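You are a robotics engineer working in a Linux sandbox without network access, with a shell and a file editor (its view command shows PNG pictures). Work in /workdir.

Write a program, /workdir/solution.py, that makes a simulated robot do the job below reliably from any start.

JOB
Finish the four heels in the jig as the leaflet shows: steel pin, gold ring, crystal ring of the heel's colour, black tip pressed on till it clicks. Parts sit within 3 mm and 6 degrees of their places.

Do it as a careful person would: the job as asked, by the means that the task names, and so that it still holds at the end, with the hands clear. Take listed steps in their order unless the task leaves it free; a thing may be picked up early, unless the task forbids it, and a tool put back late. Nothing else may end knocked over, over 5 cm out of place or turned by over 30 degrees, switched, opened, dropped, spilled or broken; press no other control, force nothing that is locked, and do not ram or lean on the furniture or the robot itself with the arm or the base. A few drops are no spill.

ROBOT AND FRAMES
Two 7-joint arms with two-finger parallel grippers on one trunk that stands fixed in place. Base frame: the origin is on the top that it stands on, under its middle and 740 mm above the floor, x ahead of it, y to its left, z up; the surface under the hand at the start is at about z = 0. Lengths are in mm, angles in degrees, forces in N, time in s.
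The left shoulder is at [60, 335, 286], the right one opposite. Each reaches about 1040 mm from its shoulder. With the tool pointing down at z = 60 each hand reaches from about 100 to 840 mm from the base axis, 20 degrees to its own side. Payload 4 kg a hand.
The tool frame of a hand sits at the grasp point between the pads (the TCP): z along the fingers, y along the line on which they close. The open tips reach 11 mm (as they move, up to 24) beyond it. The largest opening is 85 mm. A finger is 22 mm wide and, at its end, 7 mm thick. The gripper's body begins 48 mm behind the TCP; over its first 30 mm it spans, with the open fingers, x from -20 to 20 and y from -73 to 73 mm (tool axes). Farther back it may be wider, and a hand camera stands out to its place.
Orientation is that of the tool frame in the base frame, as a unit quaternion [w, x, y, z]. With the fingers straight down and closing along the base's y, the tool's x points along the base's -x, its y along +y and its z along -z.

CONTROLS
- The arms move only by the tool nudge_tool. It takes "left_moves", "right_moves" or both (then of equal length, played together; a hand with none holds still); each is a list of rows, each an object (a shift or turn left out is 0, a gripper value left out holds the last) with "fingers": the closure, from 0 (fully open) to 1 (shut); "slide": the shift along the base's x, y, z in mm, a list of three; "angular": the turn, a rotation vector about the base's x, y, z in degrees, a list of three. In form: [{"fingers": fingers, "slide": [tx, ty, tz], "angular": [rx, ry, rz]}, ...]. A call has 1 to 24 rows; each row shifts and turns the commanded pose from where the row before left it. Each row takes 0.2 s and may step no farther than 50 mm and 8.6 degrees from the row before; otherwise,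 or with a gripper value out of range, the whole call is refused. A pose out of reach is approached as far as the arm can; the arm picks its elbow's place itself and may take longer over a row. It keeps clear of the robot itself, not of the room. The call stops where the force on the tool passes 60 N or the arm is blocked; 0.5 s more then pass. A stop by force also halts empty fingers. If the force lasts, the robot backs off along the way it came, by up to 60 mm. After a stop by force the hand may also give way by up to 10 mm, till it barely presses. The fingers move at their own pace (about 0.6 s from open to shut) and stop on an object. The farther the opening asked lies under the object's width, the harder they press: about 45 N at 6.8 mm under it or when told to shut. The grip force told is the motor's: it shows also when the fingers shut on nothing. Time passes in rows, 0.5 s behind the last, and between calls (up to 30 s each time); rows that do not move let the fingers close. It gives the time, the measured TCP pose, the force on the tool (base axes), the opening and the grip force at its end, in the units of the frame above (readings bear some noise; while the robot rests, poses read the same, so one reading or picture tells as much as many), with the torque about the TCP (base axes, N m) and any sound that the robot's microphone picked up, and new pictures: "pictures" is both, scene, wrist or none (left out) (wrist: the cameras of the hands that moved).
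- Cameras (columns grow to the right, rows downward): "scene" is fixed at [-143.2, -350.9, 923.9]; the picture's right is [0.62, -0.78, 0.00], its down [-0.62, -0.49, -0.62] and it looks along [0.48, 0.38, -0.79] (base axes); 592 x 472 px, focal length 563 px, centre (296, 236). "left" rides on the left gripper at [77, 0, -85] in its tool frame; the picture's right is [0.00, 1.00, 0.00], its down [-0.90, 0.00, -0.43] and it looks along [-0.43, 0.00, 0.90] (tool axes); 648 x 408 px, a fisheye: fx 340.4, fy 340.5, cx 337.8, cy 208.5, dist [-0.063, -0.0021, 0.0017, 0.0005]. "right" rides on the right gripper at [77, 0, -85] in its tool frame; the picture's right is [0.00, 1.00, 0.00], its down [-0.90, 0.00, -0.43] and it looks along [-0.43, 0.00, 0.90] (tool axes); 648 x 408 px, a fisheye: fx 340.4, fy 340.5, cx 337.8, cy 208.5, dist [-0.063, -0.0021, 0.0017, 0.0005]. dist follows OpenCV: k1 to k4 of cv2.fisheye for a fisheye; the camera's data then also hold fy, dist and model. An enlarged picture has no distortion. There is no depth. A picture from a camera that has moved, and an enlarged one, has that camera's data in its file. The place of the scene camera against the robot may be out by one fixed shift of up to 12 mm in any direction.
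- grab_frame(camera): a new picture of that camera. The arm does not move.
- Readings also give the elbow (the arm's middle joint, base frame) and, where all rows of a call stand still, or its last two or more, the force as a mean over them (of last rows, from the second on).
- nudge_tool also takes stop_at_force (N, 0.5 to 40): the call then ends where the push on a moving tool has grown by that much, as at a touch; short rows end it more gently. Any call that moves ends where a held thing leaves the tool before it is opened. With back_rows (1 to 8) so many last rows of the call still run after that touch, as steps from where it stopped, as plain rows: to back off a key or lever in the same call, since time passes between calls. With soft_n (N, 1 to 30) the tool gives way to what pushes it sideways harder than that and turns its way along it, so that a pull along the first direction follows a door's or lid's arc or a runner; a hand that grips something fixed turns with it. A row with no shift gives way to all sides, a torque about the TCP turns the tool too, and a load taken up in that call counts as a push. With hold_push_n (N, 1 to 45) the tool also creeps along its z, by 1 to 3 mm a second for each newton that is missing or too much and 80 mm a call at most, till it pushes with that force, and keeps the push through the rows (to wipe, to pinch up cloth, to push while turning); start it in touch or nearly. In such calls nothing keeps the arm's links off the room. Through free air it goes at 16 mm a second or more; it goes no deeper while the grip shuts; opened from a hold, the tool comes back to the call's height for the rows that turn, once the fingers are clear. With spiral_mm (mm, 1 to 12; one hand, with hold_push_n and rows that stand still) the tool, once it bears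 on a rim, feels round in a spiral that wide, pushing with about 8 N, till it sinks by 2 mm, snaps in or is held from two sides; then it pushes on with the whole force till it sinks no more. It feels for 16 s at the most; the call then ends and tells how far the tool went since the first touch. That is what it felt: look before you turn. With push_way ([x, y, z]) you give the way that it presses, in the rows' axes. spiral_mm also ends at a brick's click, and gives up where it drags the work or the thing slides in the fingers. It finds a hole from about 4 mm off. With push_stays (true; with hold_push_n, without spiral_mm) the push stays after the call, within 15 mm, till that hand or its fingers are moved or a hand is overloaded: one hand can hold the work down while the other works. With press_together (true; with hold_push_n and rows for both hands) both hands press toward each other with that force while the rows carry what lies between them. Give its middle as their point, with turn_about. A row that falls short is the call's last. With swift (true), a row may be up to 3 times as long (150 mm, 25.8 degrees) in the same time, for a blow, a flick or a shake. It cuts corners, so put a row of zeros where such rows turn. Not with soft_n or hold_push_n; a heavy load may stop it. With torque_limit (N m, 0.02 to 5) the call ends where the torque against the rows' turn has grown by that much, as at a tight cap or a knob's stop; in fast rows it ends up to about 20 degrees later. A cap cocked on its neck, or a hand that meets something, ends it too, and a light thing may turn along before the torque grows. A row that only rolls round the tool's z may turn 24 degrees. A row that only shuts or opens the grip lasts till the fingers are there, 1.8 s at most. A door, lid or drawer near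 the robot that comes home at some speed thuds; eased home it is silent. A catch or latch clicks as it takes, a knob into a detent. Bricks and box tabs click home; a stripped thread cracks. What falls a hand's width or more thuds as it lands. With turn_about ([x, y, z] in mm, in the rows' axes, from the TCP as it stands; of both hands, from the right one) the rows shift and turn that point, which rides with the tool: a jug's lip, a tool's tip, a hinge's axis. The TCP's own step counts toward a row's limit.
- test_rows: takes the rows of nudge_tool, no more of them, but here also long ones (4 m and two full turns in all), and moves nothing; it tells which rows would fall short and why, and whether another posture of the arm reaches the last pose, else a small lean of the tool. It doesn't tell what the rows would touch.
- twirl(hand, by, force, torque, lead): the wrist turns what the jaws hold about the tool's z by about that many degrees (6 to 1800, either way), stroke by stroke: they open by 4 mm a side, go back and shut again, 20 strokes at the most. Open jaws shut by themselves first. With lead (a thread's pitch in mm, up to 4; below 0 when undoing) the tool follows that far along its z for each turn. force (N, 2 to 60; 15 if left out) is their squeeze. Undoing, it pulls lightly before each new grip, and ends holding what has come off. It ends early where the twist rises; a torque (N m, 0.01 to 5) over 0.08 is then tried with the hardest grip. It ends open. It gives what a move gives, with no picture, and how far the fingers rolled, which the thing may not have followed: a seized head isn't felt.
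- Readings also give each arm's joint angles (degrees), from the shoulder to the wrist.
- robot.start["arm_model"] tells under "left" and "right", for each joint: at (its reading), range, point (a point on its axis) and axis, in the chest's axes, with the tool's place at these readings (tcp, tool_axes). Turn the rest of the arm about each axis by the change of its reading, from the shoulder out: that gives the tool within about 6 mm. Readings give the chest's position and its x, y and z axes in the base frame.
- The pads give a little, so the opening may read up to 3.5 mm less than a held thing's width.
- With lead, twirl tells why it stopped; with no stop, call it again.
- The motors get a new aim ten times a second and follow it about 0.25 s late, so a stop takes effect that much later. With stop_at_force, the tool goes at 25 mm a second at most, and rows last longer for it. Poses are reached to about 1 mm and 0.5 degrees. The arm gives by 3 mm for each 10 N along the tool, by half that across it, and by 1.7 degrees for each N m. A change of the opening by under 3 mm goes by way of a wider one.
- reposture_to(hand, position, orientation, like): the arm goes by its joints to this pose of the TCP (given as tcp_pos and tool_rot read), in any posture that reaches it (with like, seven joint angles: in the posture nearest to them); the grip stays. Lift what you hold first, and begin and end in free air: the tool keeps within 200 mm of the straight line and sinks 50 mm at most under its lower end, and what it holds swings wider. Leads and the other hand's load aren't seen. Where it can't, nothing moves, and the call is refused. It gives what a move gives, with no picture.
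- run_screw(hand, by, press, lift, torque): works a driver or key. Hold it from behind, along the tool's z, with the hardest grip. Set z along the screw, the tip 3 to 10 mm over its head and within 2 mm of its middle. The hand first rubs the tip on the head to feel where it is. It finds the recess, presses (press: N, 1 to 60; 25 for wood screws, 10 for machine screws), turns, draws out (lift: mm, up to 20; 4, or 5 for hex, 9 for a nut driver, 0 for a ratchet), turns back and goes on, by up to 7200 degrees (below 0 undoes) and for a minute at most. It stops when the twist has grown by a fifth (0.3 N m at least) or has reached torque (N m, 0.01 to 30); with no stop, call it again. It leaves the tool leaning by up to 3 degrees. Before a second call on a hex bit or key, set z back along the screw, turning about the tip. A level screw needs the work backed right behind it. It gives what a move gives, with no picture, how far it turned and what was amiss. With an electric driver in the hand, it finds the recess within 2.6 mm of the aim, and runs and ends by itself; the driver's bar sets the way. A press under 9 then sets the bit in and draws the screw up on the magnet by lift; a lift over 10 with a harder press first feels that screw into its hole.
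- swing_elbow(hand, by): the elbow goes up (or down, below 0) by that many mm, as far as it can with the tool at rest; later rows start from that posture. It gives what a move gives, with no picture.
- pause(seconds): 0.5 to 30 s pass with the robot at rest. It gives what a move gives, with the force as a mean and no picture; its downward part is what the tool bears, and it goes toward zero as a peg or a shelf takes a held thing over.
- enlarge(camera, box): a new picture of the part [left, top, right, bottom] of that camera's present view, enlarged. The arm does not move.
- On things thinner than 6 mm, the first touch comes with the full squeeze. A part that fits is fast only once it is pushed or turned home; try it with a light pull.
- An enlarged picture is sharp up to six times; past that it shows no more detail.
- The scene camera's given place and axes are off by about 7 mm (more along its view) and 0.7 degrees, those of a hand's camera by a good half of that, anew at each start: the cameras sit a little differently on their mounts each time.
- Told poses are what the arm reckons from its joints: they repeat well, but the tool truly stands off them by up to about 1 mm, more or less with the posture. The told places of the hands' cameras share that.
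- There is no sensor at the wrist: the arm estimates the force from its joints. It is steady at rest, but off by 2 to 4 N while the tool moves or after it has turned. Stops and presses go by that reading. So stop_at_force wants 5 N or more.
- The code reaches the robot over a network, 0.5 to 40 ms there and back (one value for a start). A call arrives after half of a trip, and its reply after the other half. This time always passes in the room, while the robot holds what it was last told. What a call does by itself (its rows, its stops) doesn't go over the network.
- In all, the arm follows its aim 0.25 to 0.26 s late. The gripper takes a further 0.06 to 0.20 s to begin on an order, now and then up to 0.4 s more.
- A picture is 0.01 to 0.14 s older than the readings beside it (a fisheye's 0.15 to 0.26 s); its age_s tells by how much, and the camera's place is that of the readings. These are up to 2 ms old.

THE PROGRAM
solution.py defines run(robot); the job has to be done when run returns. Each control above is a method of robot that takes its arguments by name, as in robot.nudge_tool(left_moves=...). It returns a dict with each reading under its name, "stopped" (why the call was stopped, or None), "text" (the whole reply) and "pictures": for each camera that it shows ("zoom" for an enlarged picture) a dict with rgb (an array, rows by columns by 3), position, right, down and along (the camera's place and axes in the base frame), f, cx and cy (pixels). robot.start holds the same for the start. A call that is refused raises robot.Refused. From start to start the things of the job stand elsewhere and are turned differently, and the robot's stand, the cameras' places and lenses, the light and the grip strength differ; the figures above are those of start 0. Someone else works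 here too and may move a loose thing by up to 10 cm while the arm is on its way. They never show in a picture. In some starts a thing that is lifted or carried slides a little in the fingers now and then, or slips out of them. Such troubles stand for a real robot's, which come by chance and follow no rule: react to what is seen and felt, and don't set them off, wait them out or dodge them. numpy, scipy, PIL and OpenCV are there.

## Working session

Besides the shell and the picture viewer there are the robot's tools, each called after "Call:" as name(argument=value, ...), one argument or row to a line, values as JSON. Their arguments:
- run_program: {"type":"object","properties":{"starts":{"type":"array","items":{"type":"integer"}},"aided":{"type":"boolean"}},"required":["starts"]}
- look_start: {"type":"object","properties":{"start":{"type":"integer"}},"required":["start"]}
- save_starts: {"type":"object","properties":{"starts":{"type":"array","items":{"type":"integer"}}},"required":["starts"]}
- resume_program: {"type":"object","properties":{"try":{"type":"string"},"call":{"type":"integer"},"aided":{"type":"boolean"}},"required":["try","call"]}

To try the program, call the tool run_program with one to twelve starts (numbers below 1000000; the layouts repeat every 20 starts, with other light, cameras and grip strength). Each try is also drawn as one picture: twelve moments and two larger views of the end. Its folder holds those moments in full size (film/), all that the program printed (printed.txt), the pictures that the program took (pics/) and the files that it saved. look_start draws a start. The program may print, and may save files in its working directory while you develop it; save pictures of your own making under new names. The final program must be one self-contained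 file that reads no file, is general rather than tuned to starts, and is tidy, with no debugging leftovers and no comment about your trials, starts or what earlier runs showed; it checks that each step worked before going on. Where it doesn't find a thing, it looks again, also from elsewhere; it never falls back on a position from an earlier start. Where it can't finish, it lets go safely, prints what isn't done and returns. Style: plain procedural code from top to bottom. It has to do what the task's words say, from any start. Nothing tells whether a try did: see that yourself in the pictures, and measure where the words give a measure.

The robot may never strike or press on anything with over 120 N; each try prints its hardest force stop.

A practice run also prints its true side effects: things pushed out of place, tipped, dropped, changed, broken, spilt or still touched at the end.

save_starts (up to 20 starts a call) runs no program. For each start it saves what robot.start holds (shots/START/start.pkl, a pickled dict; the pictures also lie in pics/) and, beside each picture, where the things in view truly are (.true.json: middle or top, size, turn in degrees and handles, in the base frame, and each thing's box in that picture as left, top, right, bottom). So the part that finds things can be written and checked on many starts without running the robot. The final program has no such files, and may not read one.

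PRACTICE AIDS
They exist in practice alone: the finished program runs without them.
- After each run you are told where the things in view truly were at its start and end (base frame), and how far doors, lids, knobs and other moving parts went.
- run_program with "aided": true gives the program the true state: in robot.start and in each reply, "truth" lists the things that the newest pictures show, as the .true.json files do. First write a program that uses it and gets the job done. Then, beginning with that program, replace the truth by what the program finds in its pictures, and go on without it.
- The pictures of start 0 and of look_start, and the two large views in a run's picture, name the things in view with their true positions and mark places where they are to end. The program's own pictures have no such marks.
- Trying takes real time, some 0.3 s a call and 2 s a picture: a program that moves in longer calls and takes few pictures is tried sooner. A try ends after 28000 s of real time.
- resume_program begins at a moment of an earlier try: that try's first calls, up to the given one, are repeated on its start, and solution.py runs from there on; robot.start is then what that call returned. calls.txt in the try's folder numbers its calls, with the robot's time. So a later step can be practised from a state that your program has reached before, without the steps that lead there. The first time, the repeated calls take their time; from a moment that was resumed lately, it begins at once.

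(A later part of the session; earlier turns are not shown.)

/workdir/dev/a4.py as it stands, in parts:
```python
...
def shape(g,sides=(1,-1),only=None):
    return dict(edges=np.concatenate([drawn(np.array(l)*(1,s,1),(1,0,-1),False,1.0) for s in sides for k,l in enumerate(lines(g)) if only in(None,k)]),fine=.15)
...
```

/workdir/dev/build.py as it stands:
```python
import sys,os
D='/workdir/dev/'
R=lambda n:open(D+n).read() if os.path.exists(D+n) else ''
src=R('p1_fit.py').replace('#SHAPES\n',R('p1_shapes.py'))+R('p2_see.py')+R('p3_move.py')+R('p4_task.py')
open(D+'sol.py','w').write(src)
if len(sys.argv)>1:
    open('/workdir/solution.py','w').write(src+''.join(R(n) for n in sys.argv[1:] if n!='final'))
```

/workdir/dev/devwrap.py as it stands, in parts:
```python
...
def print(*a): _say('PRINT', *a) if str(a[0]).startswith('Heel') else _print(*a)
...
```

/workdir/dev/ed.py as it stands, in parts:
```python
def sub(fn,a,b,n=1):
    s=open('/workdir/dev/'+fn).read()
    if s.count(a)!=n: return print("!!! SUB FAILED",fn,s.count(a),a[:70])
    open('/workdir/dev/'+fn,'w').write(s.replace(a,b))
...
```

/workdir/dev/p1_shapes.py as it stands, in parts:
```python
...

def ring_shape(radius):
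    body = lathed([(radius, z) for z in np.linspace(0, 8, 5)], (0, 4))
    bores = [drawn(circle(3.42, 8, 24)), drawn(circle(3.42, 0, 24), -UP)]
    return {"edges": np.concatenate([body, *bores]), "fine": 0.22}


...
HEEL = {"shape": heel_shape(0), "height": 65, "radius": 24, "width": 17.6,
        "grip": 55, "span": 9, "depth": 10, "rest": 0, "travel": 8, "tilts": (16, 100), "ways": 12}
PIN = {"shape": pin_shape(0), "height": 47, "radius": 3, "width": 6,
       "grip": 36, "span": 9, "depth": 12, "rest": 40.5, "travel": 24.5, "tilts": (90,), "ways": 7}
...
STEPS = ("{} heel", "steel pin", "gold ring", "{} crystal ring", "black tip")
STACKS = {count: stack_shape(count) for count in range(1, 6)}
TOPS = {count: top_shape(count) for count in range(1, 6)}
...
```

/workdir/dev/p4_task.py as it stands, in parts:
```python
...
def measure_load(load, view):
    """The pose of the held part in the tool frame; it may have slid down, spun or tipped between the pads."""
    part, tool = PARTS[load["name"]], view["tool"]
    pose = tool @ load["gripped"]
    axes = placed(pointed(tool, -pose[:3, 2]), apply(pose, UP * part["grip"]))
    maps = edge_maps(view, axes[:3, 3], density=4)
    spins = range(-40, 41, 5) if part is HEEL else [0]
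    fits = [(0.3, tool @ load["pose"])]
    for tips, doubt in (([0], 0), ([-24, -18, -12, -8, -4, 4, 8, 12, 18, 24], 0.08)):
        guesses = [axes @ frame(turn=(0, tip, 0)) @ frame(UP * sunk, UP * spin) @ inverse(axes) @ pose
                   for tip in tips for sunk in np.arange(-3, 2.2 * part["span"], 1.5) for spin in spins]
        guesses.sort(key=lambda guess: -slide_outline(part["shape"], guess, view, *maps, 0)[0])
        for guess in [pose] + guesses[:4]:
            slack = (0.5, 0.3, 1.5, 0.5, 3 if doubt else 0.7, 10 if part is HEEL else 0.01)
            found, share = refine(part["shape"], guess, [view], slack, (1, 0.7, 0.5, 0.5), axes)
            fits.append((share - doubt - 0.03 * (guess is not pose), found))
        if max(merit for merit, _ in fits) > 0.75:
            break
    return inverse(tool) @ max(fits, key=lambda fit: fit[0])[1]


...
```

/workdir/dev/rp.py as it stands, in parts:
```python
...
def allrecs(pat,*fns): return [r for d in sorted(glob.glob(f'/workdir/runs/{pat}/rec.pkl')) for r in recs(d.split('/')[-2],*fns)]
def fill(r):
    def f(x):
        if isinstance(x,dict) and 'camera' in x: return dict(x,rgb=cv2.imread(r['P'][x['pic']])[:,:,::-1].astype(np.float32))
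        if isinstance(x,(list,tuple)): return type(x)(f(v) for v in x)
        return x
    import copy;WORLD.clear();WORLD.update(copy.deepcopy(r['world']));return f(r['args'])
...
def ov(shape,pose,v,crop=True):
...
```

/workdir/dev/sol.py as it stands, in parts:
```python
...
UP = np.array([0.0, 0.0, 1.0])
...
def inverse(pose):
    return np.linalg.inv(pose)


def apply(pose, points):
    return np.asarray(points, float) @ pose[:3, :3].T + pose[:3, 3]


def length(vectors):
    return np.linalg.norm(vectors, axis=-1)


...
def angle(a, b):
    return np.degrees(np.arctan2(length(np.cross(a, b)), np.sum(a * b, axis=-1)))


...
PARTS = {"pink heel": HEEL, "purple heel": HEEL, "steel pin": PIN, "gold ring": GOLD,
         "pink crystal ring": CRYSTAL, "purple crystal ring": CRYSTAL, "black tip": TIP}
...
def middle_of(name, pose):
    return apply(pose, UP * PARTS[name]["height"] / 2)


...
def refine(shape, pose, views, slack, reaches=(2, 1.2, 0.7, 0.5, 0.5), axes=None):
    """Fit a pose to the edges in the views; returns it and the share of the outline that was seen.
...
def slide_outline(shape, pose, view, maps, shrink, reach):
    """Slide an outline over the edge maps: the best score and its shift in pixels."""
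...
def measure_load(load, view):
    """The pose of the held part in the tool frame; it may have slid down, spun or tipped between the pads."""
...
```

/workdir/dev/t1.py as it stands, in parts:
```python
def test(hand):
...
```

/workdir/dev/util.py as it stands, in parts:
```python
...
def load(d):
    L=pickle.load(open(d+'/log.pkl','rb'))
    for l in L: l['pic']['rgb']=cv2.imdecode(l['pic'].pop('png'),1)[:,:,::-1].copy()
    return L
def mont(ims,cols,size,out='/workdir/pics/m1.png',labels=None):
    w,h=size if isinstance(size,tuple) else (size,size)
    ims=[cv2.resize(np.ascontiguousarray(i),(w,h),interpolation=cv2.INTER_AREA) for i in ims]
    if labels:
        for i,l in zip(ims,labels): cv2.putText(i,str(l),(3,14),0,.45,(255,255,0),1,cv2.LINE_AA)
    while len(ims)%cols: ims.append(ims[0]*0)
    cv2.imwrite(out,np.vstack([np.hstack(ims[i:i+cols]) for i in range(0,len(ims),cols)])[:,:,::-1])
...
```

```bash
cd /workdir/dev; for f in devwrap.py chaos.py fake.py smoke.py ed.py rp.py res.py; do echo "#### $f"; cat $f; done
```

```text
#### devwrap.py


# ================================================================ dev only
import pickle as _pk, copy as _cp, time as _tm, traceback as _tb
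np.set_printoptions(precision=1, suppress=True, linewidth=200)
_LOG, _N, _LAST = [], [0], dict(s=0)
def _say(*a):
    with open('log.txt', 'a') as f: _print('%6.1f c%d' % (ROBOT['reply']['time'], _N[0]), *a, file=f)
def _strip(x):
    if isinstance(x, dict):
        if 'edges' in x: return 'shape'
        return {k: _strip(v) for k, v in x.items() if k not in ('rgb', 'colours')}
    if isinstance(x, (list, tuple)): return type(x)(_strip(v) for v in x)
    return _cp.deepcopy(x)
def _ps(p):
    if p is None: return None
    if np.shape(p) == (4, 4): return '%s t%.1f y%.0f' % (p[:3, 3], angle(p[:3, 2], UP), np.degrees(np.arctan2(p[1, 0], p[0, 0])))
    return np.round(p, 2)
class _Api:
    def __init__(s, r): s.r = r; s.start = r.start; s.Refused = r.Refused; s.pics = 0
    def __getattr__(s, n):
        def call(**k):
            _N[0] += 1
            try: out = getattr(s.r, n)(**k)
            except s.Refused as e: _say('TROUBLE refused', n, e); raise
            if n in ('enlarge', 'grab_frame'):
                for p in out['pictures'].values(): p['pic'] = s.pics; p['truth'] = out.get('truth')
                s.pics += 1
            if out.get('heard') or (out.get('stopped') and 'stop_at_force' not in k) : _say('  *', n, out.get('heard'), str(out.get('stopped'))[:90])
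            if n in ('swing_elbow', 'reposture_to'): _say('  *', n, k['hand'], reading(k['hand'], 'joint angles').astype(int), np.array(out[k['hand'] + '_joint angles']).astype(int), '%.1fs' % (out['time'] - ROBOT['reply']['time']))
            return out
        return call
def _wrap(name, post=None, keep=False):
    f = globals()[name]
    def g(*a, **k):
        rec = dict(fn=name, args=_strip(a), world=_strip(WORLD), t=ROBOT['reply']['time'], call=_N[0]) if keep else None
        if keep: _LOG.append(rec)
        try: out = f(*a, **k)
        except Trouble as e:
            if not getattr(e, 'said', 0): _say('TROUBLE in', name, e); e.said = 1
            raise
        if keep: rec['out'] = _strip(out)
        if post: post(out, *a, **k)
        return out
    globals()[name] = g
def _vo(out, hand, picture): out.update(pic=picture.get('pic'), truth=picture.get('truth'), hand=hand)
_wrap('view_of', _vo)
_wrap('refine', lambda o, *a, **k: _LAST.update(r=round(o[1], 2)))
_wrap('best_fit', lambda o, *a, **k: _LAST.update(s=round(o[1], 2)))
_wrap('calibrate', lambda o, h: _say('cal', h, round(ROBOT['calibrated'][h], 2), (ROBOT['mounts'][h] - NOMINAL_MOUNT)[:3, 3], turn_between(NOMINAL_MOUNT, ROBOT['mounts'][h])))
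_wrap('note_jig', lambda o, v: _say('jig', _ps(WORLD['jig']), WORLD['labels']), True)
_wrap('spot_parts', lambda o, v: _say('parts', ' '.join('%s:%d' % (n[:3] + n[-4:], sum(t['name'] == n and t['likely'] > .45 for t in WORLD['loose'])) for n in PARTS)), True)
_insp = inspect
def inspect(t, p): _say('== choose', t['name'], t['at'], round(t['likely'], 2)); return _insp(t, p)
_wrap('inspect')
_wrap('gleams', lambda o, v, a, r, c: c < 1 and _say('gleam', [(round(float(s), 2), p[:2].round().tolist(), int(w)) for s, p, w in o[:1]]))
_wrap('with_bore_at_foot', lambda o, n, p, v: (o[2, 2] < .9) and _say('bore', _ps(o), round(facing(o, v), 2), 'pic', v['pic']), True)
_wrap('plan_grip', lambda o, n, p, pl, a: _say('plan', o['hand'], _ps(o['grip']), 'lean %.0f' % np.degrees(np.arctan2(o['grip'][:3, 0] @ o['pose'][:3, 2], -o['grip'][:3, 2] @ o['pose'][:3, 2])), 'strain %.2f cost %.1f open %.0f' % (strain(o['hand'], o['grip']), o['cost'], o['opening']), o['direct']), True)
_wrap('measure_loose', lambda o, t, v: _say('loose', _ps(o), _LAST['s'], 'pic', v[-1]['pic']), True)
_wrap('measure_again', lambda o, *a: _say('again', o, _LAST['r']), True)
_wrap('measure_load', lambda o, l, v: _say('load', (o - l['pose'])[:3, 3], turn_between(l['pose'], o), _LAST['r'], 'pic', v['pic']), True)
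_wrap('measure_pocket', lambda o, p, v: _say('pocket', p, _ps(o), _LAST['s'], 'pic', v[-1]['pic']), True)
_wrap('colour_share', lambda o, *a: _LAST.update(c=round(o, 2)))
_wrap('measure_stack', lambda o, p, c, v: (o is not None or c <= WORLD['done'][p]) and _say('stack', p, c, _ps(o), _LAST['s'], _LAST['r'], _LAST['c'], 'pic', v[-1]['pic']), True)
_wrap('set_fingers', lambda o, h, w: w == 0 and _say('grasp', reading(h, 'grip_width'), reading(h, 'grasp_force')))
_wrap('travel', lambda o, h, g: _LOG.append(dict(fn='q', hand=h, q=reading(h, 'joint angles'), t=ROBOT['reply']['time'])))
_wrap('arrived', lambda o, h, g: o or _say('SHORT', h, (g - tool_pose(h))[:3, 3], turn_between(tool_pose(h), g), reading(h, 'joint angles'), 'strain %.2f' % strain(h, g)))
_wrap('measure_pin_head', lambda o, *a: _say('head', o, _LAST['r']), True)
_wrap('push_home', lambda o, h, e, a: _say('push left %.1f' % o, 'off', (tool_pose(h) - e)[:2, 3], 'F', reading(h, 'wrist_force'), 'w', reading(h, 'grip_width'), ROBOT['clicked']))
_wrap('set_aside', lambda o, h: _say('set aside', WORLD['loose'][-1]['at']))
for _n in ('clear_route', 'easiest', 'command', 'slide', 'pick_up', 'fit_on', 'look_at_place', 'survey'): _wrap(_n)
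_wrap('fit_on', lambda o, h, p: _say('DONE', p, WORLD['done']))
import builtins as _b; _print = _b.print
def print(*a): _say('PRINT', *a) if str(a[0]).startswith('Heel') else _print(*a)
_run = run
def run(robot):
    try: _run(_Api(robot))
    except Exception: print(_tb.format_exc()[-200:]); _say(_tb.format_exc())
    finally:
        _say('END', WORLD['done'], 'cpu %.0f' % _tm.process_time()); _pk.dump(_LOG, open('rec.pkl', 'wb'))
#### chaos.py

_RNG, _ARM, _DROPS = [None], [0], {}
_CHANCE = dict(heel=.25, pin=.4, ring=.15, tip=.35)
_fit, _cmd = fit_on, command
def fit_on(hand, place):
    if _RNG[0] is None: _RNG[0] = np.random.default_rng(int(ROBOT['api'].start['pictures']['left']['rgb'].sum()))
    key = (place, WORLD['done'][place])
    if key not in _DROPS and _RNG[0].random() < _CHANCE[ROBOT['loads'][hand]['name'].split()[-1]]: _ARM[0] = int(_RNG[0].integers(2, 16))
    _DROPS[key] = 1
    try: return _fit(hand, place)
    finally: _ARM[0] = 0
def command(hand, rows, **o):
    if ROBOT['reply']['time'] > 2300: raise RuntimeError('time')
    if _ARM[0] and not o and ROBOT['loads'][hand]:
        k = _ARM[0]; _ARM[0] = max(k - len(rows), 0)
        if k <= len(rows):
            name = ROBOT['loads'][hand]['name']
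            rows = [dict(r) for r in rows[:k + 3]]; rows[k - 1]['fingers'] = 1 - (PARTS[name]['width'] + 10) / 85
            _cmd(hand, rows + [{}] * 2); _say('CHAOS drop', name, reading(hand, 'tcp_pos'))
            _cmd(hand, [{'fingers': 1.0}] * 2); _cmd(hand, [{'fingers': 1.0}] * 2)
            raise Trouble('chaos')
    return _cmd(hand, rows, **o)
#### fake.py
"""Kinematic dry run: fake robot + truth perception, to test planning on all layouts."""
from util import *
import sol as S, json, sys, time
from sol import *
class Api:
    Refused=KeyError
    def __init__(s,st):
        s.start=pickle.load(open(f'/workdir/shots/{st}/start.pkl','rb'));s.r=dict(s.start);s.P={};s.t=0;s.worst=0;s.near=None
        for h in SHOULDERS:
            T=np.eye(4);T[:3,:3]=qR(s.r[h+'_tool_rot']);T[:3,3]=s.r[h+'_tcp_pos'];s.P[h]=T
    def out(s,h):
        s.r=dict(s.r,stopped=None,heard='snap',time=s.t);s.r[h+'_tcp_pos']=s.P[h][:3,3].copy();s.r[h+'_tool_rot']=np.roll(Rot.from_matrix(s.P[h][:3,:3]).as_quat(),1);s.r[h+'_elbow']=wrist_and_elbow(h,s.P[h])[1];return s.r
    def nudge_tool(s,left_moves=None,right_moves=None,**k):
        h='left' if left_moves else 'right';s.t+=.5
        for r in left_moves or right_moves:
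            s.t+=.2;assert length(r.get('slide',[0]))<=50 and length(r.get('angular',[0]))<=8.6,r
            s.P[h]=placed(frame(turn=r.get('angular',(0,0,0)))@s.P[h],s.P[h][:3,3]+r.get('slide',0))
            if strain(h,s.P[h])>=1 and s.t>8: s.worst+=1
            if 'fingers' in r: s.r[h+'_grip_width']=max(85*(1-r['fingers']),PARTS[s.near]['width'] if s.near else 0)
        return s.out(h)
    def reposture_to(s,hand,position,orientation,like):
        s.P[hand][:3,:3]=qR(orientation);s.P[hand][:3,3]=position;return s.out(hand)
    def pic(s,h):
        C=s.P[h]@NOM;return dict(s.start['pictures'][h],right=C[:3,0],down=C[:3,1],along=C[:3,2])
    def grab_frame(s,camera): return dict(pictures={camera:s.pic(camera)})
    def enlarge(s,camera,box): return dict(pictures={'zoom':s.pic(camera)})
def go(st):
    T=json.load(open(f'/workdir/shots/{st}/pics/000_scene.true.json'))['things'];api=Api(st);WORLD.clear()
    pins=np.mean([t['centre'] for t in T if 'steel' in t['name']],0);things=[]
    for t in T[1:]:
        if 'steel' in t['name']: continue
        tl=t['tilt'] if t['tilt']<170 else 0
        things.append(dict(name=t['name'],at=np.array(t['centre']),likely=1,pose=frame(t['centre'],(0,-tl,0))@frame(turn=UP*t['yaw'])@frame(-UP*PARTS[t['name']]['height']/2)))
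    mat=frame((pins[0]-85,pins[1]+350,0),-90*UP)
    def furn(v):
        WORLD['mat']=mat,np.array([490,190.]);WORLD['leaflet']=mat@frame((0,206,0),(-18,0,0))@frame((0,0,150)),218;WORLD['cloths']=[]
    S.spot_furniture=furn;S.spot_jig=lambda v:frame(T[0]['centre'][:2]+[21],UP*T[0]['yaw']);S.spot_block=lambda v:frame([*pins[:2],9],-90*UP)
    S.calibrate=lambda h:None;S.grey_of=lambda v:1
    first=[1]
    def parts(v):
        if first: WORLD['loose']=list(things);first.pop()
    S.spot_parts=parts;WORLD['labels']=['pink','pink','purple','purple']
    def ml(t,v):
        api.near=t['name'];return t.get('pose',frame(t['at']-UP*PARTS[t['name']]['height']/2) if 'slot' in t else frame([*t['at'][:2],9]))
    S.measure_loose=ml;S.with_bore_at_foot=lambda n,p,v:p;S.measure_again=lambda *a:np.zeros(3);S.measure_load=lambda l,v:l['pose']
    S.measure_pocket=lambda p,v:seat_of(p);S.measure_stack=lambda p,c,v:seat_of(p) if c==WORLD['done'][p] else None;S.ease_arm=lambda h:None;S.measure_pin_head=lambda *a:np.zeros(3)
    out=[]
    def pg(n,p,pl,a):
        o=PG(n,p,pl,a);out.append(o['hand'][0]+'%.0f'%np.degrees(np.arctan2(o['grip'][:3,0]@o['pose'][:3,2],-o['grip'][:3,2]@o['pose'][:3,2]))+('' if o['direct'] else '*'));return o
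    S.plan_grip=pg;msgs=[]
    def pr(m):
        if 'in sight' in str(m): raise StopIteration
        msgs.append(m)
    S.print=pr;t0=time.time()
    try: S.run(api)
    except StopIteration: pass
    print(st,WORLD['done'],'sim %.0f cpu %.0f faults %d'%(api.t,time.time()-t0,api.worst),' '.join(out[1::2]),msgs[:3],flush=True)
PG=S.plan_grip
for st in map(int,sys.argv[1:]): go(st)
#### smoke.py
"""Runs /workdir/solution.py on the fake robot (blind) to catch wrapper errors."""
import sys,os,runpy,time
sys.argv=sys.argv[:1]
from fake import Api
os.makedirs('/tmp/smoke',exist_ok=True);os.chdir('/tmp/smoke')
if os.path.exists('log.txt'): os.remove('log.txt')
api=Api(0);n=[0];g=api.grab_frame
def gf(camera):
    n[0]+=1
    if n[0]>13: raise RuntimeError('smoke end')
    return g(camera)
api.grab_frame=gf;api.swing_elbow=lambda hand,by:api.out(hand)
try: runpy.run_path('/workdir/solution.py')['run'](api)
except RuntimeError as e: print(e)
if os.path.exists('log.txt'): print(open('log.txt').read()[-300:])
#### ed.py
def sub(fn,a,b,n=1):
    s=open('/workdir/dev/'+fn).read()
    if s.count(a)!=n: return print("!!! SUB FAILED",fn,s.count(a),a[:70])
    open('/workdir/dev/'+fn,'w').write(s.replace(a,b))
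def func(fn,name,new):
    import re
    s=open('/workdir/dev/'+fn).read()
    m=re.search(r'^def %s\(.*?(?=\n\n\n|\n*\Z)'%name,s,re.S|re.M)
    if not m: return print("!!! FUNC FAILED",name)
    e=m.end()
    if not new.strip(): e+=3
    open('/workdir/dev/'+fn,'w').write(s[:m.start()]+new.strip('\n')+s[e:])
#### rp.py
from util import *
import sol as S, glob, time, sys
from sol import *
def recs(run,*fns):
    d=glob.glob(f'/workdir/runs/{run}')[0];P=sorted([f for f in glob.glob(d+'/pics/*.png') if '/000_' not in f],key=lambda f:int(f.split('/')[-1].split('_')[0]))
    R=[r for r in pickle.load(open(d+'/rec.pkl','rb')) if r['fn'] in fns]
    for r in R: r['P']=P;r['run']=d.split('/')[-1]
    return R
def allrecs(pat,*fns): return [r for d in sorted(glob.glob(f'/workdir/runs/{pat}/rec.pkl')) for r in recs(d.split('/')[-2],*fns)]
def fill(r):
    def f(x):
        if isinstance(x,dict) and 'camera' in x: return dict(x,rgb=cv2.imread(r['P'][x['pic']])[:,:,::-1].astype(np.float32))
        if isinstance(x,(list,tuple)): return type(x)(f(v) for v in x)
        return x
    import copy;WORLD.clear();WORLD.update(copy.deepcopy(r['world']));return f(r['args'])
def ps(p): return None if p is None else '%s t%.1f y%.1f'%(p[:3,3].round(1),angle(p[:3,2],UP),np.degrees(np.arctan2(p[1,0],p[0,0])))
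def ov(shape,pose,v,crop=True):
    im=np.clip((v['rgb']/255)**.7*280,0,255).astype(np.uint8).copy()
    if pose is None: return im
    P,px,n,_=outline(shape,pose,v)
    if not len(px): return im
    sc=np.median(pixels_per_mm(v,P));o,c=find_edges(v,px,n,max(2.5,.5*sc))
    for p,g in zip(px,(c>.5)&(abs(o)/sc<shape['fine'])): cv2.circle(im,(int(p[0]*16),int(p[1]*16)),20,(0,255,0) if g else (255,40,0),-1,cv2.LINE_AA,4)
    if crop:
        c=(px.max(0)+px.min(0))/2;r=np.ptp(px,axis=0).max()*.55+20
        im=cv2.getRectSubPix(im,(int(2*r),int(2*r)),tuple(map(float,c)))
    return im
#### res.py
"""res.py run call testfile : build a solution that restores the state at that call and runs test() from testfile"""
import sys,pickle,base64,subprocess,numpy as np
run,call,tf=sys.argv[1],int(sys.argv[2]),sys.argv[3]
subprocess.run(['python3','/workdir/dev/build.py','devwrap.py'])
R=[r for r in pickle.load(open(f'/workdir/runs/{run}/rec.pkl','rb')) if r.get('call',1e9)<=call]
st=dict(world=R[-1]['world'],mounts={},greys={},load=None)
def walk(x):
    if isinstance(x,dict) and 'camera' in x: st['mounts'][x['hand']]=np.linalg.inv(x['tool'])@x['camera'];st['greys'][x['hand']]=x['grey'];st['hand']=x['hand']
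    elif isinstance(x,(list,tuple)):
        for v in x: walk(v)
for r in R:
    walk(r['args'])
    if r['fn']=='measure_load': st['load']=dict(r['args'][0],pose=r['out'])
    if r['fn']=='plan_grip': st['load']=None
def plain(x):
    if isinstance(x,np.ndarray): return 'np.array(%r)'%(x.tolist(),)
    if isinstance(x,dict): return '{'+','.join('%r:%s'%(k,plain(v)) for k,v in x.items())+'}'
    if isinstance(x,(list,tuple)): return '['+','.join(plain(v) for v in x)+']'
    return repr(x.item() if isinstance(x,np.generic) else x)
open('/workdir/solution.py','a').write('''
_ST=%s
def _run(robot):
    ROBOT.update(api=robot, reply=robot.start, clicked=False, loads=dict.fromkeys(SHOULDERS), mounts=_ST['mounts'], calibrated=dict.fromkeys(SHOULDERS, 1), greys=_ST['greys'])
    robot.start=dict(robot.start,pictures={h:robot.grab_frame(camera=h)['pictures'][h] for h in SHOULDERS})
    ROBOT['reply']=robot.pause(seconds=.5)
    WORLD.update(_ST['world']); ROBOT['loads'][_ST['hand']]=_ST['load']
    test(_ST['hand'])
'''%plain(st)+open(tf).read())
```

```bash
cd /workdir/dev; python3 build.py final; cp -r /workdir/dev /tmp/dev_backup_1; cat d2.py; python3 d2.py 2>&1 | head -70; cat b7.py; ls /workdir/runs | tr '\n' ' '
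```

```text
from rp import *
import re
for f in sorted(glob.glob('/workdir/runs/01[03]*/log.txt')):
    run=f.split('/')[-2];R=recs(run,'spot_parts')
    def tr(r):
        o={}
        for v in r['args'][0]:
            for t in (v.get('truth') or []): o[(t['name'],tuple(np.round(np.array(t['centre'])/15)))]=t
        return list(o.values())
    seen=tr(R[0])
    for l in open(f):
        m=re.match(r' *([\d.]+) c\d+ TROUBLE in command the (.*) slipped',l)
        if not m: continue
        t=float(m[1]);r=[r for r in R if r['t']>t]
        if not r: continue
        key=m[2].split()[-1] if 'heel' not in m[2] else m[2]
        new=[x for x in tr(r[0]) if x['name'].endswith(key) and x['centre'][2]<50 and not any(y['name']==x['name'] and length(np.array(y['centre'])-x['centre'])<12 for y in seen)]
        seen+=tr(r[0])
        print(run[2:],int(t),m[2],[(np.array(x['centre']).astype(int).tolist(),int(x['tilt'])) for x in new][:3])
0_start18 466 steel pin [([46, 59, 3], 90)]
0_start2 393 purple heel [([299, 588, 42], 0)]
0_start2 599 steel pin [([566, 375, 12], 90)]
0_start9 382 pink heel [([567, 162, 23], 104)]
0_start9 1115 black tip []
0_start9 1185 black tip []
3_start13 253 purple heel [([382, 384, 42], 0)]
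3_start13 577 steel pin [([555, 151, 33], 0)]
3_start13 1265 gold ring []
3_start15 647 steel pin [([388, -205, 12], 90)]
3_start15 1043 gold ring []
3_start15 1328 black tip []
3_start15 1485 black tip []
3_start18 112 pink heel []
3_start18 200 pink heel [([242, 324, 42], 0)]
3_start18 312 purple heel [([135, 311, 14], 103)]
3_start19 320 steel pin [([325, 355, 12], 90)]
3_start19 443 steel pin [([506, 217, 12], 90)]
3_start19 1049 black tip []
3_start19 1142 black tip []
3_start2 121 pink heel [([339, 367, 25], 99)]
3_start2 627 steel pin [([584, 261, 12], 90)]
3_start2 703 steel pin [([509, 146, 12], 90)]
3_start2 783 steel pin [([508, 104, 12], 90)]
3_start2 1349 gold ring [([425, -103, 13], 0)]
3_start2 1438 gold ring [([501, 125, 13], 0)]
3_start2 1688 gold ring [([452, 105, 13], 0)]
3_start2 2090 pink crystal ring [([180, 42, 4], 0)]
3_start2 2193 pink crystal ring [([67, 107, 9], 90), ([574, -18, 13], 0)]
3_start6 123 pink heel [([339, 536, 42], 0)]
3_start6 215 pink heel [([379, 228, 42], 0)]
3_start6 399 purple heel [([313, 135, 24], 101)]
3_start6 802 steel pin [([339, 175, 12], 90)]
3_start6 1489 black tip []
3_start6 1574 black tip []
3_start8 111 pink heel [([429, 371, 31], 86)]
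3_start8 218 pink heel [([260, 524, 42], 0)]
3_start9 114 pink heel [([319, 427, 24], 102)]
3_start9 553 steel pin [([572, 326, 12], 90)]
3_start9 1161 gold ring [([242, 305, 13], 180)]
3_start9 1514 black tip []
3_start9 1594 black tip []
3_start9 1674 black tip []
from rp import *
ims=[];lab=[];out={}
for r in allrecs(sys.argv[1],'measure_load'):
    l,v=fill(r);n=l['name'];p=v['tool']@l['pose'];o=v['tool']@measure_load(l,v);sh=refine(PARTS[n]['shape'],o,[v],[.01]*6,(.5,))[1]
    mid=lambda p:apply(p,(0,-2,32.5)) if 'heel' in n else middle_of(n,p)
    T=min([x for x in v['truth'] or [] if x['name'].replace('l heel','l').replace('k heel t','k t')==n and length(x['centre']-mid(p))<25],key=lambda x:length(x['centre']-mid(p)),default=None)
    a=np.cross(v['tool'][:3,1],UP);B=np.array([a,v['tool'][:3,1],UP]);d=B@(mid(o)-mid(p))
    m='%.0f(%.1f,%.1f,t%.0f)'%(sh*100,d[0],d[2],angle(o[:3,2],UP))
    if T:
        e=B@(T['centre']-mid(o));dy=wrapped(T['yaw']-np.degrees(np.arctan2(o[1,0],o[0,0]))) if 'heel' in n else 0
        if length(e[:2])>1.6 or abs(e[2])>2.2 or abs(dy)>1.5: m+='!ERR%s y%.0f t%d'%(e.round(1),dy,T['tilt'])
    out.setdefault(n[-4:] if 'gold' not in n else 'gold',[]).append(m)
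    if sys.argv[2] in n: ims.append(ov(PARTS[n]['shape'],o,v));lab.append(r['run'][9:]+' %.0f '%r['t']+m)
for n in out: print(n,' '.join(out[n]))
mont(ims[:18],6,260,labels=lab)
003_start0 004_start0 005_start0 005_start10 005_start11 006_start0 007_start0 007_start1 007_start10 007_start11 007_start14 007_start15 007_start18 007_start19 007_start2 007_start4 007_start5 007_start9 008_start0 008_start10 008_start3 008_start7 009_start3 010_start0 010_start1 010_start14 010_start16 010_start18 010_start19 010_start2 010_start3 010_start4 010_start5 010_start7 010_start9 011_start5 012_start0 012_start11 012_start12 012_start13 012_start15 012_start17 012_start18 012_start19 012_start2 012_start6 012_start8 012_start9 013_start13 013_start15 013_start18 013_start19 013_start2 013_start6 013_start8 013_start9 014_start18 015_start6 016_start8 
```

```bash
cd /workdir/dev; cat > e2.py <<'E'
from rp import *
ims=[];lab=[]
for r in allrecs(sys.argv[1],'measure_load'):
    if 'pin' not in r['args'][0]['name'][-3:] or r['args'][0]['slot'] is not None: continue
    l,v=fill(r);n=l['name'];p=v['tool']@l['gripped'];o=v['tool']@measure_load(l,v);sh=refine(PARTS[n]['shape'],o,[v],[.01]*6,(.5,))[1]
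    T=min([x for x in v['truth'] or [] if 'steel' in x['name'] and length(x['centre']-middle_of(n,p))<25],key=lambda x:length(x['centre']-middle_of(n,p)),default=None)
    I=inverse(v['tool'])
    print(r['run'],int(r['t']),'prior',apply(I,middle_of(n,p)).round(1),'fit',apply(I,middle_of(n,o)).round(1),'tilt %.1f sh %.2f'%(angle(o[:3,2],UP),sh),'true',T and (apply(I,T['centre']).round(1),T['tilt']))
    ims.append(ov(PARTS[n]['shape'],o,v,False));lab.append(r['run'][9:]+' %.0f '%r['t'])
mont(ims[:8],4,390,labels=lab)
E
python3 e2.py '01[03]*'
```

```text
013_start15 877 prior [-12.4  -0.   20.9] fit [-11.2   0.1  22.1] tilt 6.4 sh 0.81 true (array([-12.4,   0.5,  24.5]), 175)
013_start19 576 prior [-13.1   0.   21. ] fit [-13.4  -0.   21.2] tilt 0.2 sh 0.96 true (array([-13.4,  -0.5,  21.7]), 180)
013_start19 664 prior [-18.9  -0.   21. ] fit [-18.5   0.   20.9] tilt 0.4 sh 0.67 true (array([-19. ,  -0.1,  20.9]), 1)
013_start2 910 prior [-11.8   0.   20.9] fit [-11.7   0.   21.3] tilt 0.5 sh 0.94 true (array([-11.5,   0.5,  21.4]), 1)
013_start2 986 prior [-12.3   0.   21. ] fit [-9.7  0.1 21.2] tilt 0.2 sh 0.86 true (array([-9.6, -0.1, 22.1]), 180)
013_start2 1269 prior [-12.    0.   21.1] fit [-18.5   0.6  21. ] tilt 0.3 sh 0.61 true (array([-15.3,   0.6,  21.2]), 1)
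013_start6 907 prior [-12.6   0.   21.1] fit [-15.6   0.5  14.5] tilt 23.1 sh 0.90 true (array([-12.1,   0.3,  21.5]), 180)
013_start6 1040 prior [-12.3  -0.   21. ] fit [-11.6   0.   21.2] tilt 0.1 sh 0.98 true (array([-11.8,   0.1,  21.3]), 0)
```

View /workdir/pics/m1.png

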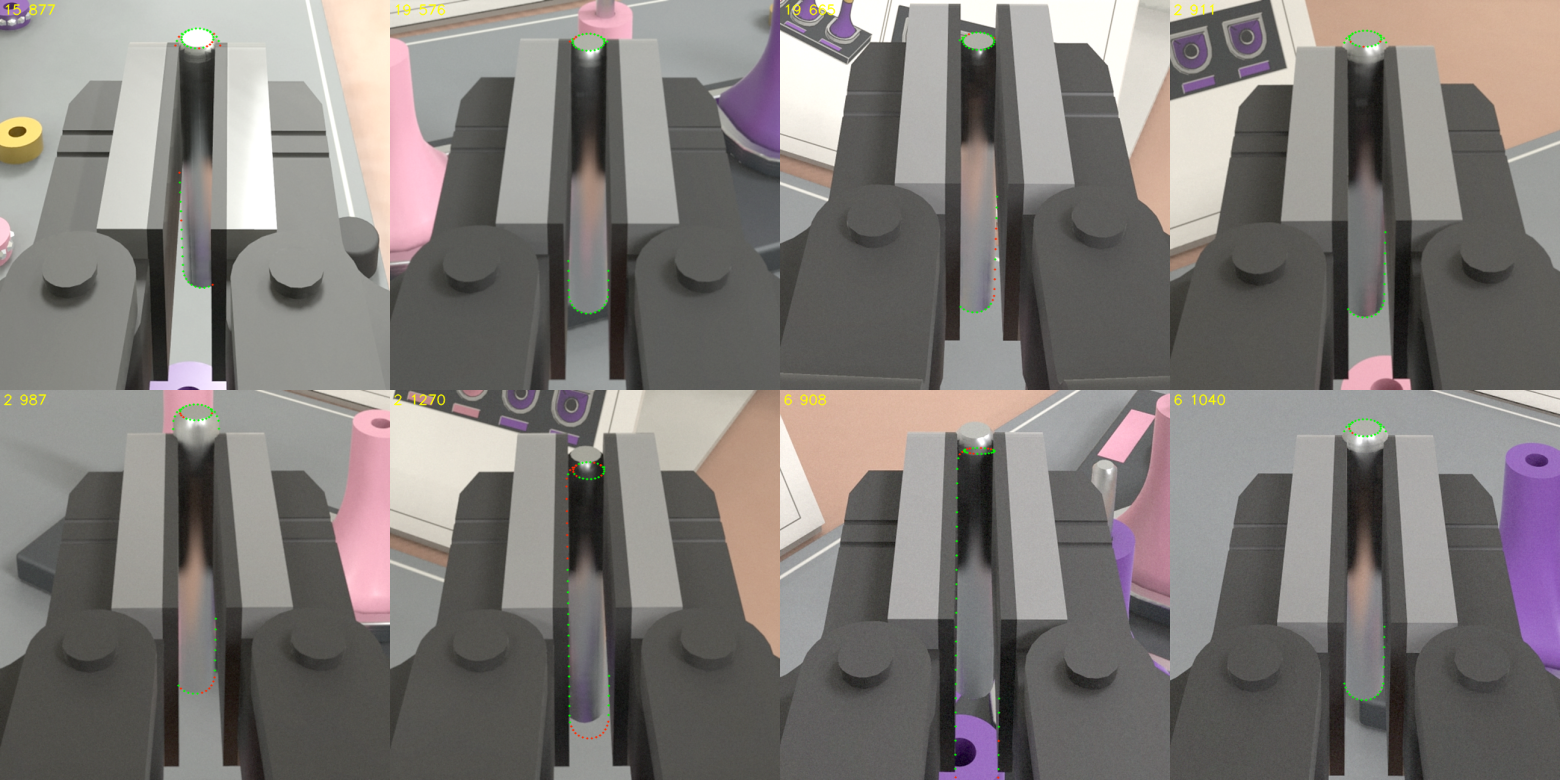

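```bash
cd /workdir/dev; cat > /tmp/x.py <<'E'
import sys; sys.path.insert(0,'/workdir/dev')
from ed import *
sub('p1_shapes.py','''def ring_shape(radius):''','''def only(shape, keep):
    """A shape with those edges alone whose height passes a test."""
    return dict(shape, edges=shape["edges"][keep(shape["edges"][:, 0, 2])])


def ring_shape(radius):''')
sub('p1_shapes.py','''STACKS = {''','''PIN_ENDS = only(PIN["shape"], lambda z: abs(z - 23.5) > 19)
HEEL_FOOT = only(HEEL["shape"], lambda z: z < 22)
STACKS = {''')
sub('p4_task.py','''    pose = tool @ load["gripped"]
''','''    pose, shape = tool @ load["gripped"], PIN_ENDS if part is PIN and load["slot"] is None else part["shape"]
''')
sub('p4_task.py','np.arange(-3, 2.2 * part["span"], 1.5)','np.arange(-0.7 * part["span"], 2.2 * part["span"], 1.5)')
sub('p4_task.py','-slide_outline(part["shape"], guess, view, *maps, 0)','-slide_outline(shape, guess, view, *maps, 0)')
sub('p4_task.py','found, share = refine(part["shape"], guess, [view], slack','found, share = refine(shape, guess, [view], slack')
E
python3 /tmp/x.py; python3 build.py; python3 e2.py '01[03]*'
```

```text
013_start15 877 prior [-12.4  -0.   20.9] fit [-11.1   0.1  22. ] tilt 6.4 sh 0.69 true (array([-12.4,   0.5,  24.5]), 175)
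013_start19 576 prior [-13.1   0.   21. ] fit [-13.4  -0.   21.2] tilt 0.2 sh 0.96 true (array([-13.4,  -0.5,  21.7]), 180)
013_start19 664 prior [-18.9  -0.   21. ] fit [-18.5  -0.   20.9] tilt 0.4 sh 0.70 true (array([-19. ,  -0.1,  20.9]), 1)
013_start2 910 prior [-11.8   0.   20.9] fit [-11.7   0.   21.3] tilt 0.5 sh 0.95 true (array([-11.5,   0.5,  21.4]), 1)
013_start2 986 prior [-12.3   0.   21. ] fit [-9.7  0.  21.2] tilt 0.2 sh 0.86 true (array([-9.6, -0.1, 22.1]), 180)
013_start2 1269 prior [-12.    0.   21.1] fit [-16.1  -0.   21.4] tilt 0.4 sh 0.76 true (array([-15.3,   0.6,  21.2]), 1)
013_start6 907 prior [-12.6   0.   21.1] fit [-12.4   0.   21.2] tilt 0.1 sh 0.73 true (array([-12.1,   0.3,  21.5]), 180)
013_start6 1040 prior [-12.3  -0.   21. ] fit [-11.6   0.   21.2] tilt 0.1 sh 0.98 true (array([-11.8,   0.1,  21.3]), 0)
```

```bash
cd /workdir; head -c 2500 runs/014_start18/printed.txt; echo; echo ------; head -c 2500 runs/016_start8/printed.txt; ls /tmp/*.py; tail -30 runs/016_start8/solution.py 2>/dev/null; ls runs/016_start8; head -3 runs/016_start8/calls.txt | cut -c1-200; wc -l runs/016_start8/calls.txt runs/014_start18/calls.txt
```

```text
[142.4, 296.0, 155.2] [-0.282, -0.32, 0.876, 0.225]  | 9]
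right_elbow: [79.1, -360.9, 705.1]
left joints allow a turn about the tool's z of: [120.0, -340.0]
chest position: [0.0, -0.0, 285.8]
chest axes: [[1.0, 0.0, 0.0], [0.0, 1.0, 0.0], [0.0, 0.0, 1.0]]
[0, 0, 30] ['stopped', 'text', 'left hand would fall short', 'pictures'] left hand would fall short: row 1, 2, 3 (row 1: the arm would meet the robot's body; short by 21.0 mm and 0.0 degrees; another posture of the arm reaches the last pose)
[30, 0, 0] ['stopped', 'text', 'every row is in reach', 'pictures'] every row is in reach
[0, -30, 0] ['stopped', 'text', 'every row is in reach', 'pictures'] every row is in reach
[0, 30, 0] ['stopped', 'text', 'left hand would fall short', 'pictures'] left hand would fall short: row 1, 2, 3 (row 1: the arm would meet the robot's body; short by 30.0 mm and 0.0 degrees; another posture of the arm reaches the last pose)
[-30, 0, 0] ['stopped', 'text', 'left hand would fall short', 'pictures'] left hand would fall short: row 1, 2, 3 (row 1: the arm would meet the robot's body; short by 30.0 mm and 0.0 degrees; no clear posture reaches the last pose from here)

------
start [348. 426. 284.] tilt 70 [ -28.   39.   82.  144.  -55.  117. -176.]
wrist [ 92. 564. 389.]
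same place it found no way there; nothing moved
same pose [348. 426. 284.] tilt 70 [ -28.   39.   82.  144.  -55.  117. -176.]
rolled [347. 426. 282.] tilt 70 [ -28.   40.   81.  144.  -55.  117. -176.]
same place it found no way there; nothing moved
/tmp/x.py
                fit_on(hand, place)
            else:
                troubles[place, step] += 1
                set_aside(hand)
        except (Trouble, robot.Refused) as trouble:
            print(f"Heel {place + 1}, step {step + 1}: {trouble}.")
            troubles[place, step] += 1
            fresh = False
    for hand in sorted(SHOULDERS, key=parked):
        try:
            free_hands()
            park(hand)
        except (Trouble, robot.Refused) as trouble:
            print(f"On clearing the hands: {trouble}.")
    for place, count in enumerate(WORLD["done"]):
        if count < 5:
            print(f"Not done: heel {place + 1} lacks", ", ".join(step.format("").strip() for step in STEPS[count:]))
def run(robot):
    np.set_printoptions(precision=0,suppress=True)
    ROBOT.update(api=robot,reply=robot.start,clicked=False,loads=dict.fromkeys(SHOULDERS));h='left'
    def st(m): print(m,tool_pose(h)[:3,3],'tilt %.0f'%angle(tool_pose(h)[:3,2],-UP),reading(h,'joint angles'))
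    def tr(m,pose,w=(0,70,0)):
        try: reposture(h,pose,w);st(m);return 1
        except robot.Refused as e: print(m,e)
    st('start');p=tool_pose(h);down=lambda q:tool_at(q,180+bearing(h,tool_at(q,0,0)),0)
    w=wrist_and_elbow(h,p)[0];print('wrist',w)
    tr('same place',down(p[:3,3])) or tr('same pose',p,reading(h,'joint angles')[4:].tolist()) or tr('out',down(np.array([480,330,300.])))
    j=reading(h,'joint angles')[6];p=tool_pose(h)
    follow(h,[p@frame(turn=UP*j*k/22) for k in range(1,23)]);st('rolled')
    tr('same place',down(tool_pose(h)[:3,3]))
calls.txt
film
film.png
printed.txt
solution.py
1 1.0 s nudge_tool
2 9.0 s reposture_to
3 9.9 s nudge_tool
  260 runs/016_start8/calls.txt
  314 runs/014_start18/calls.txt
  574 total
```

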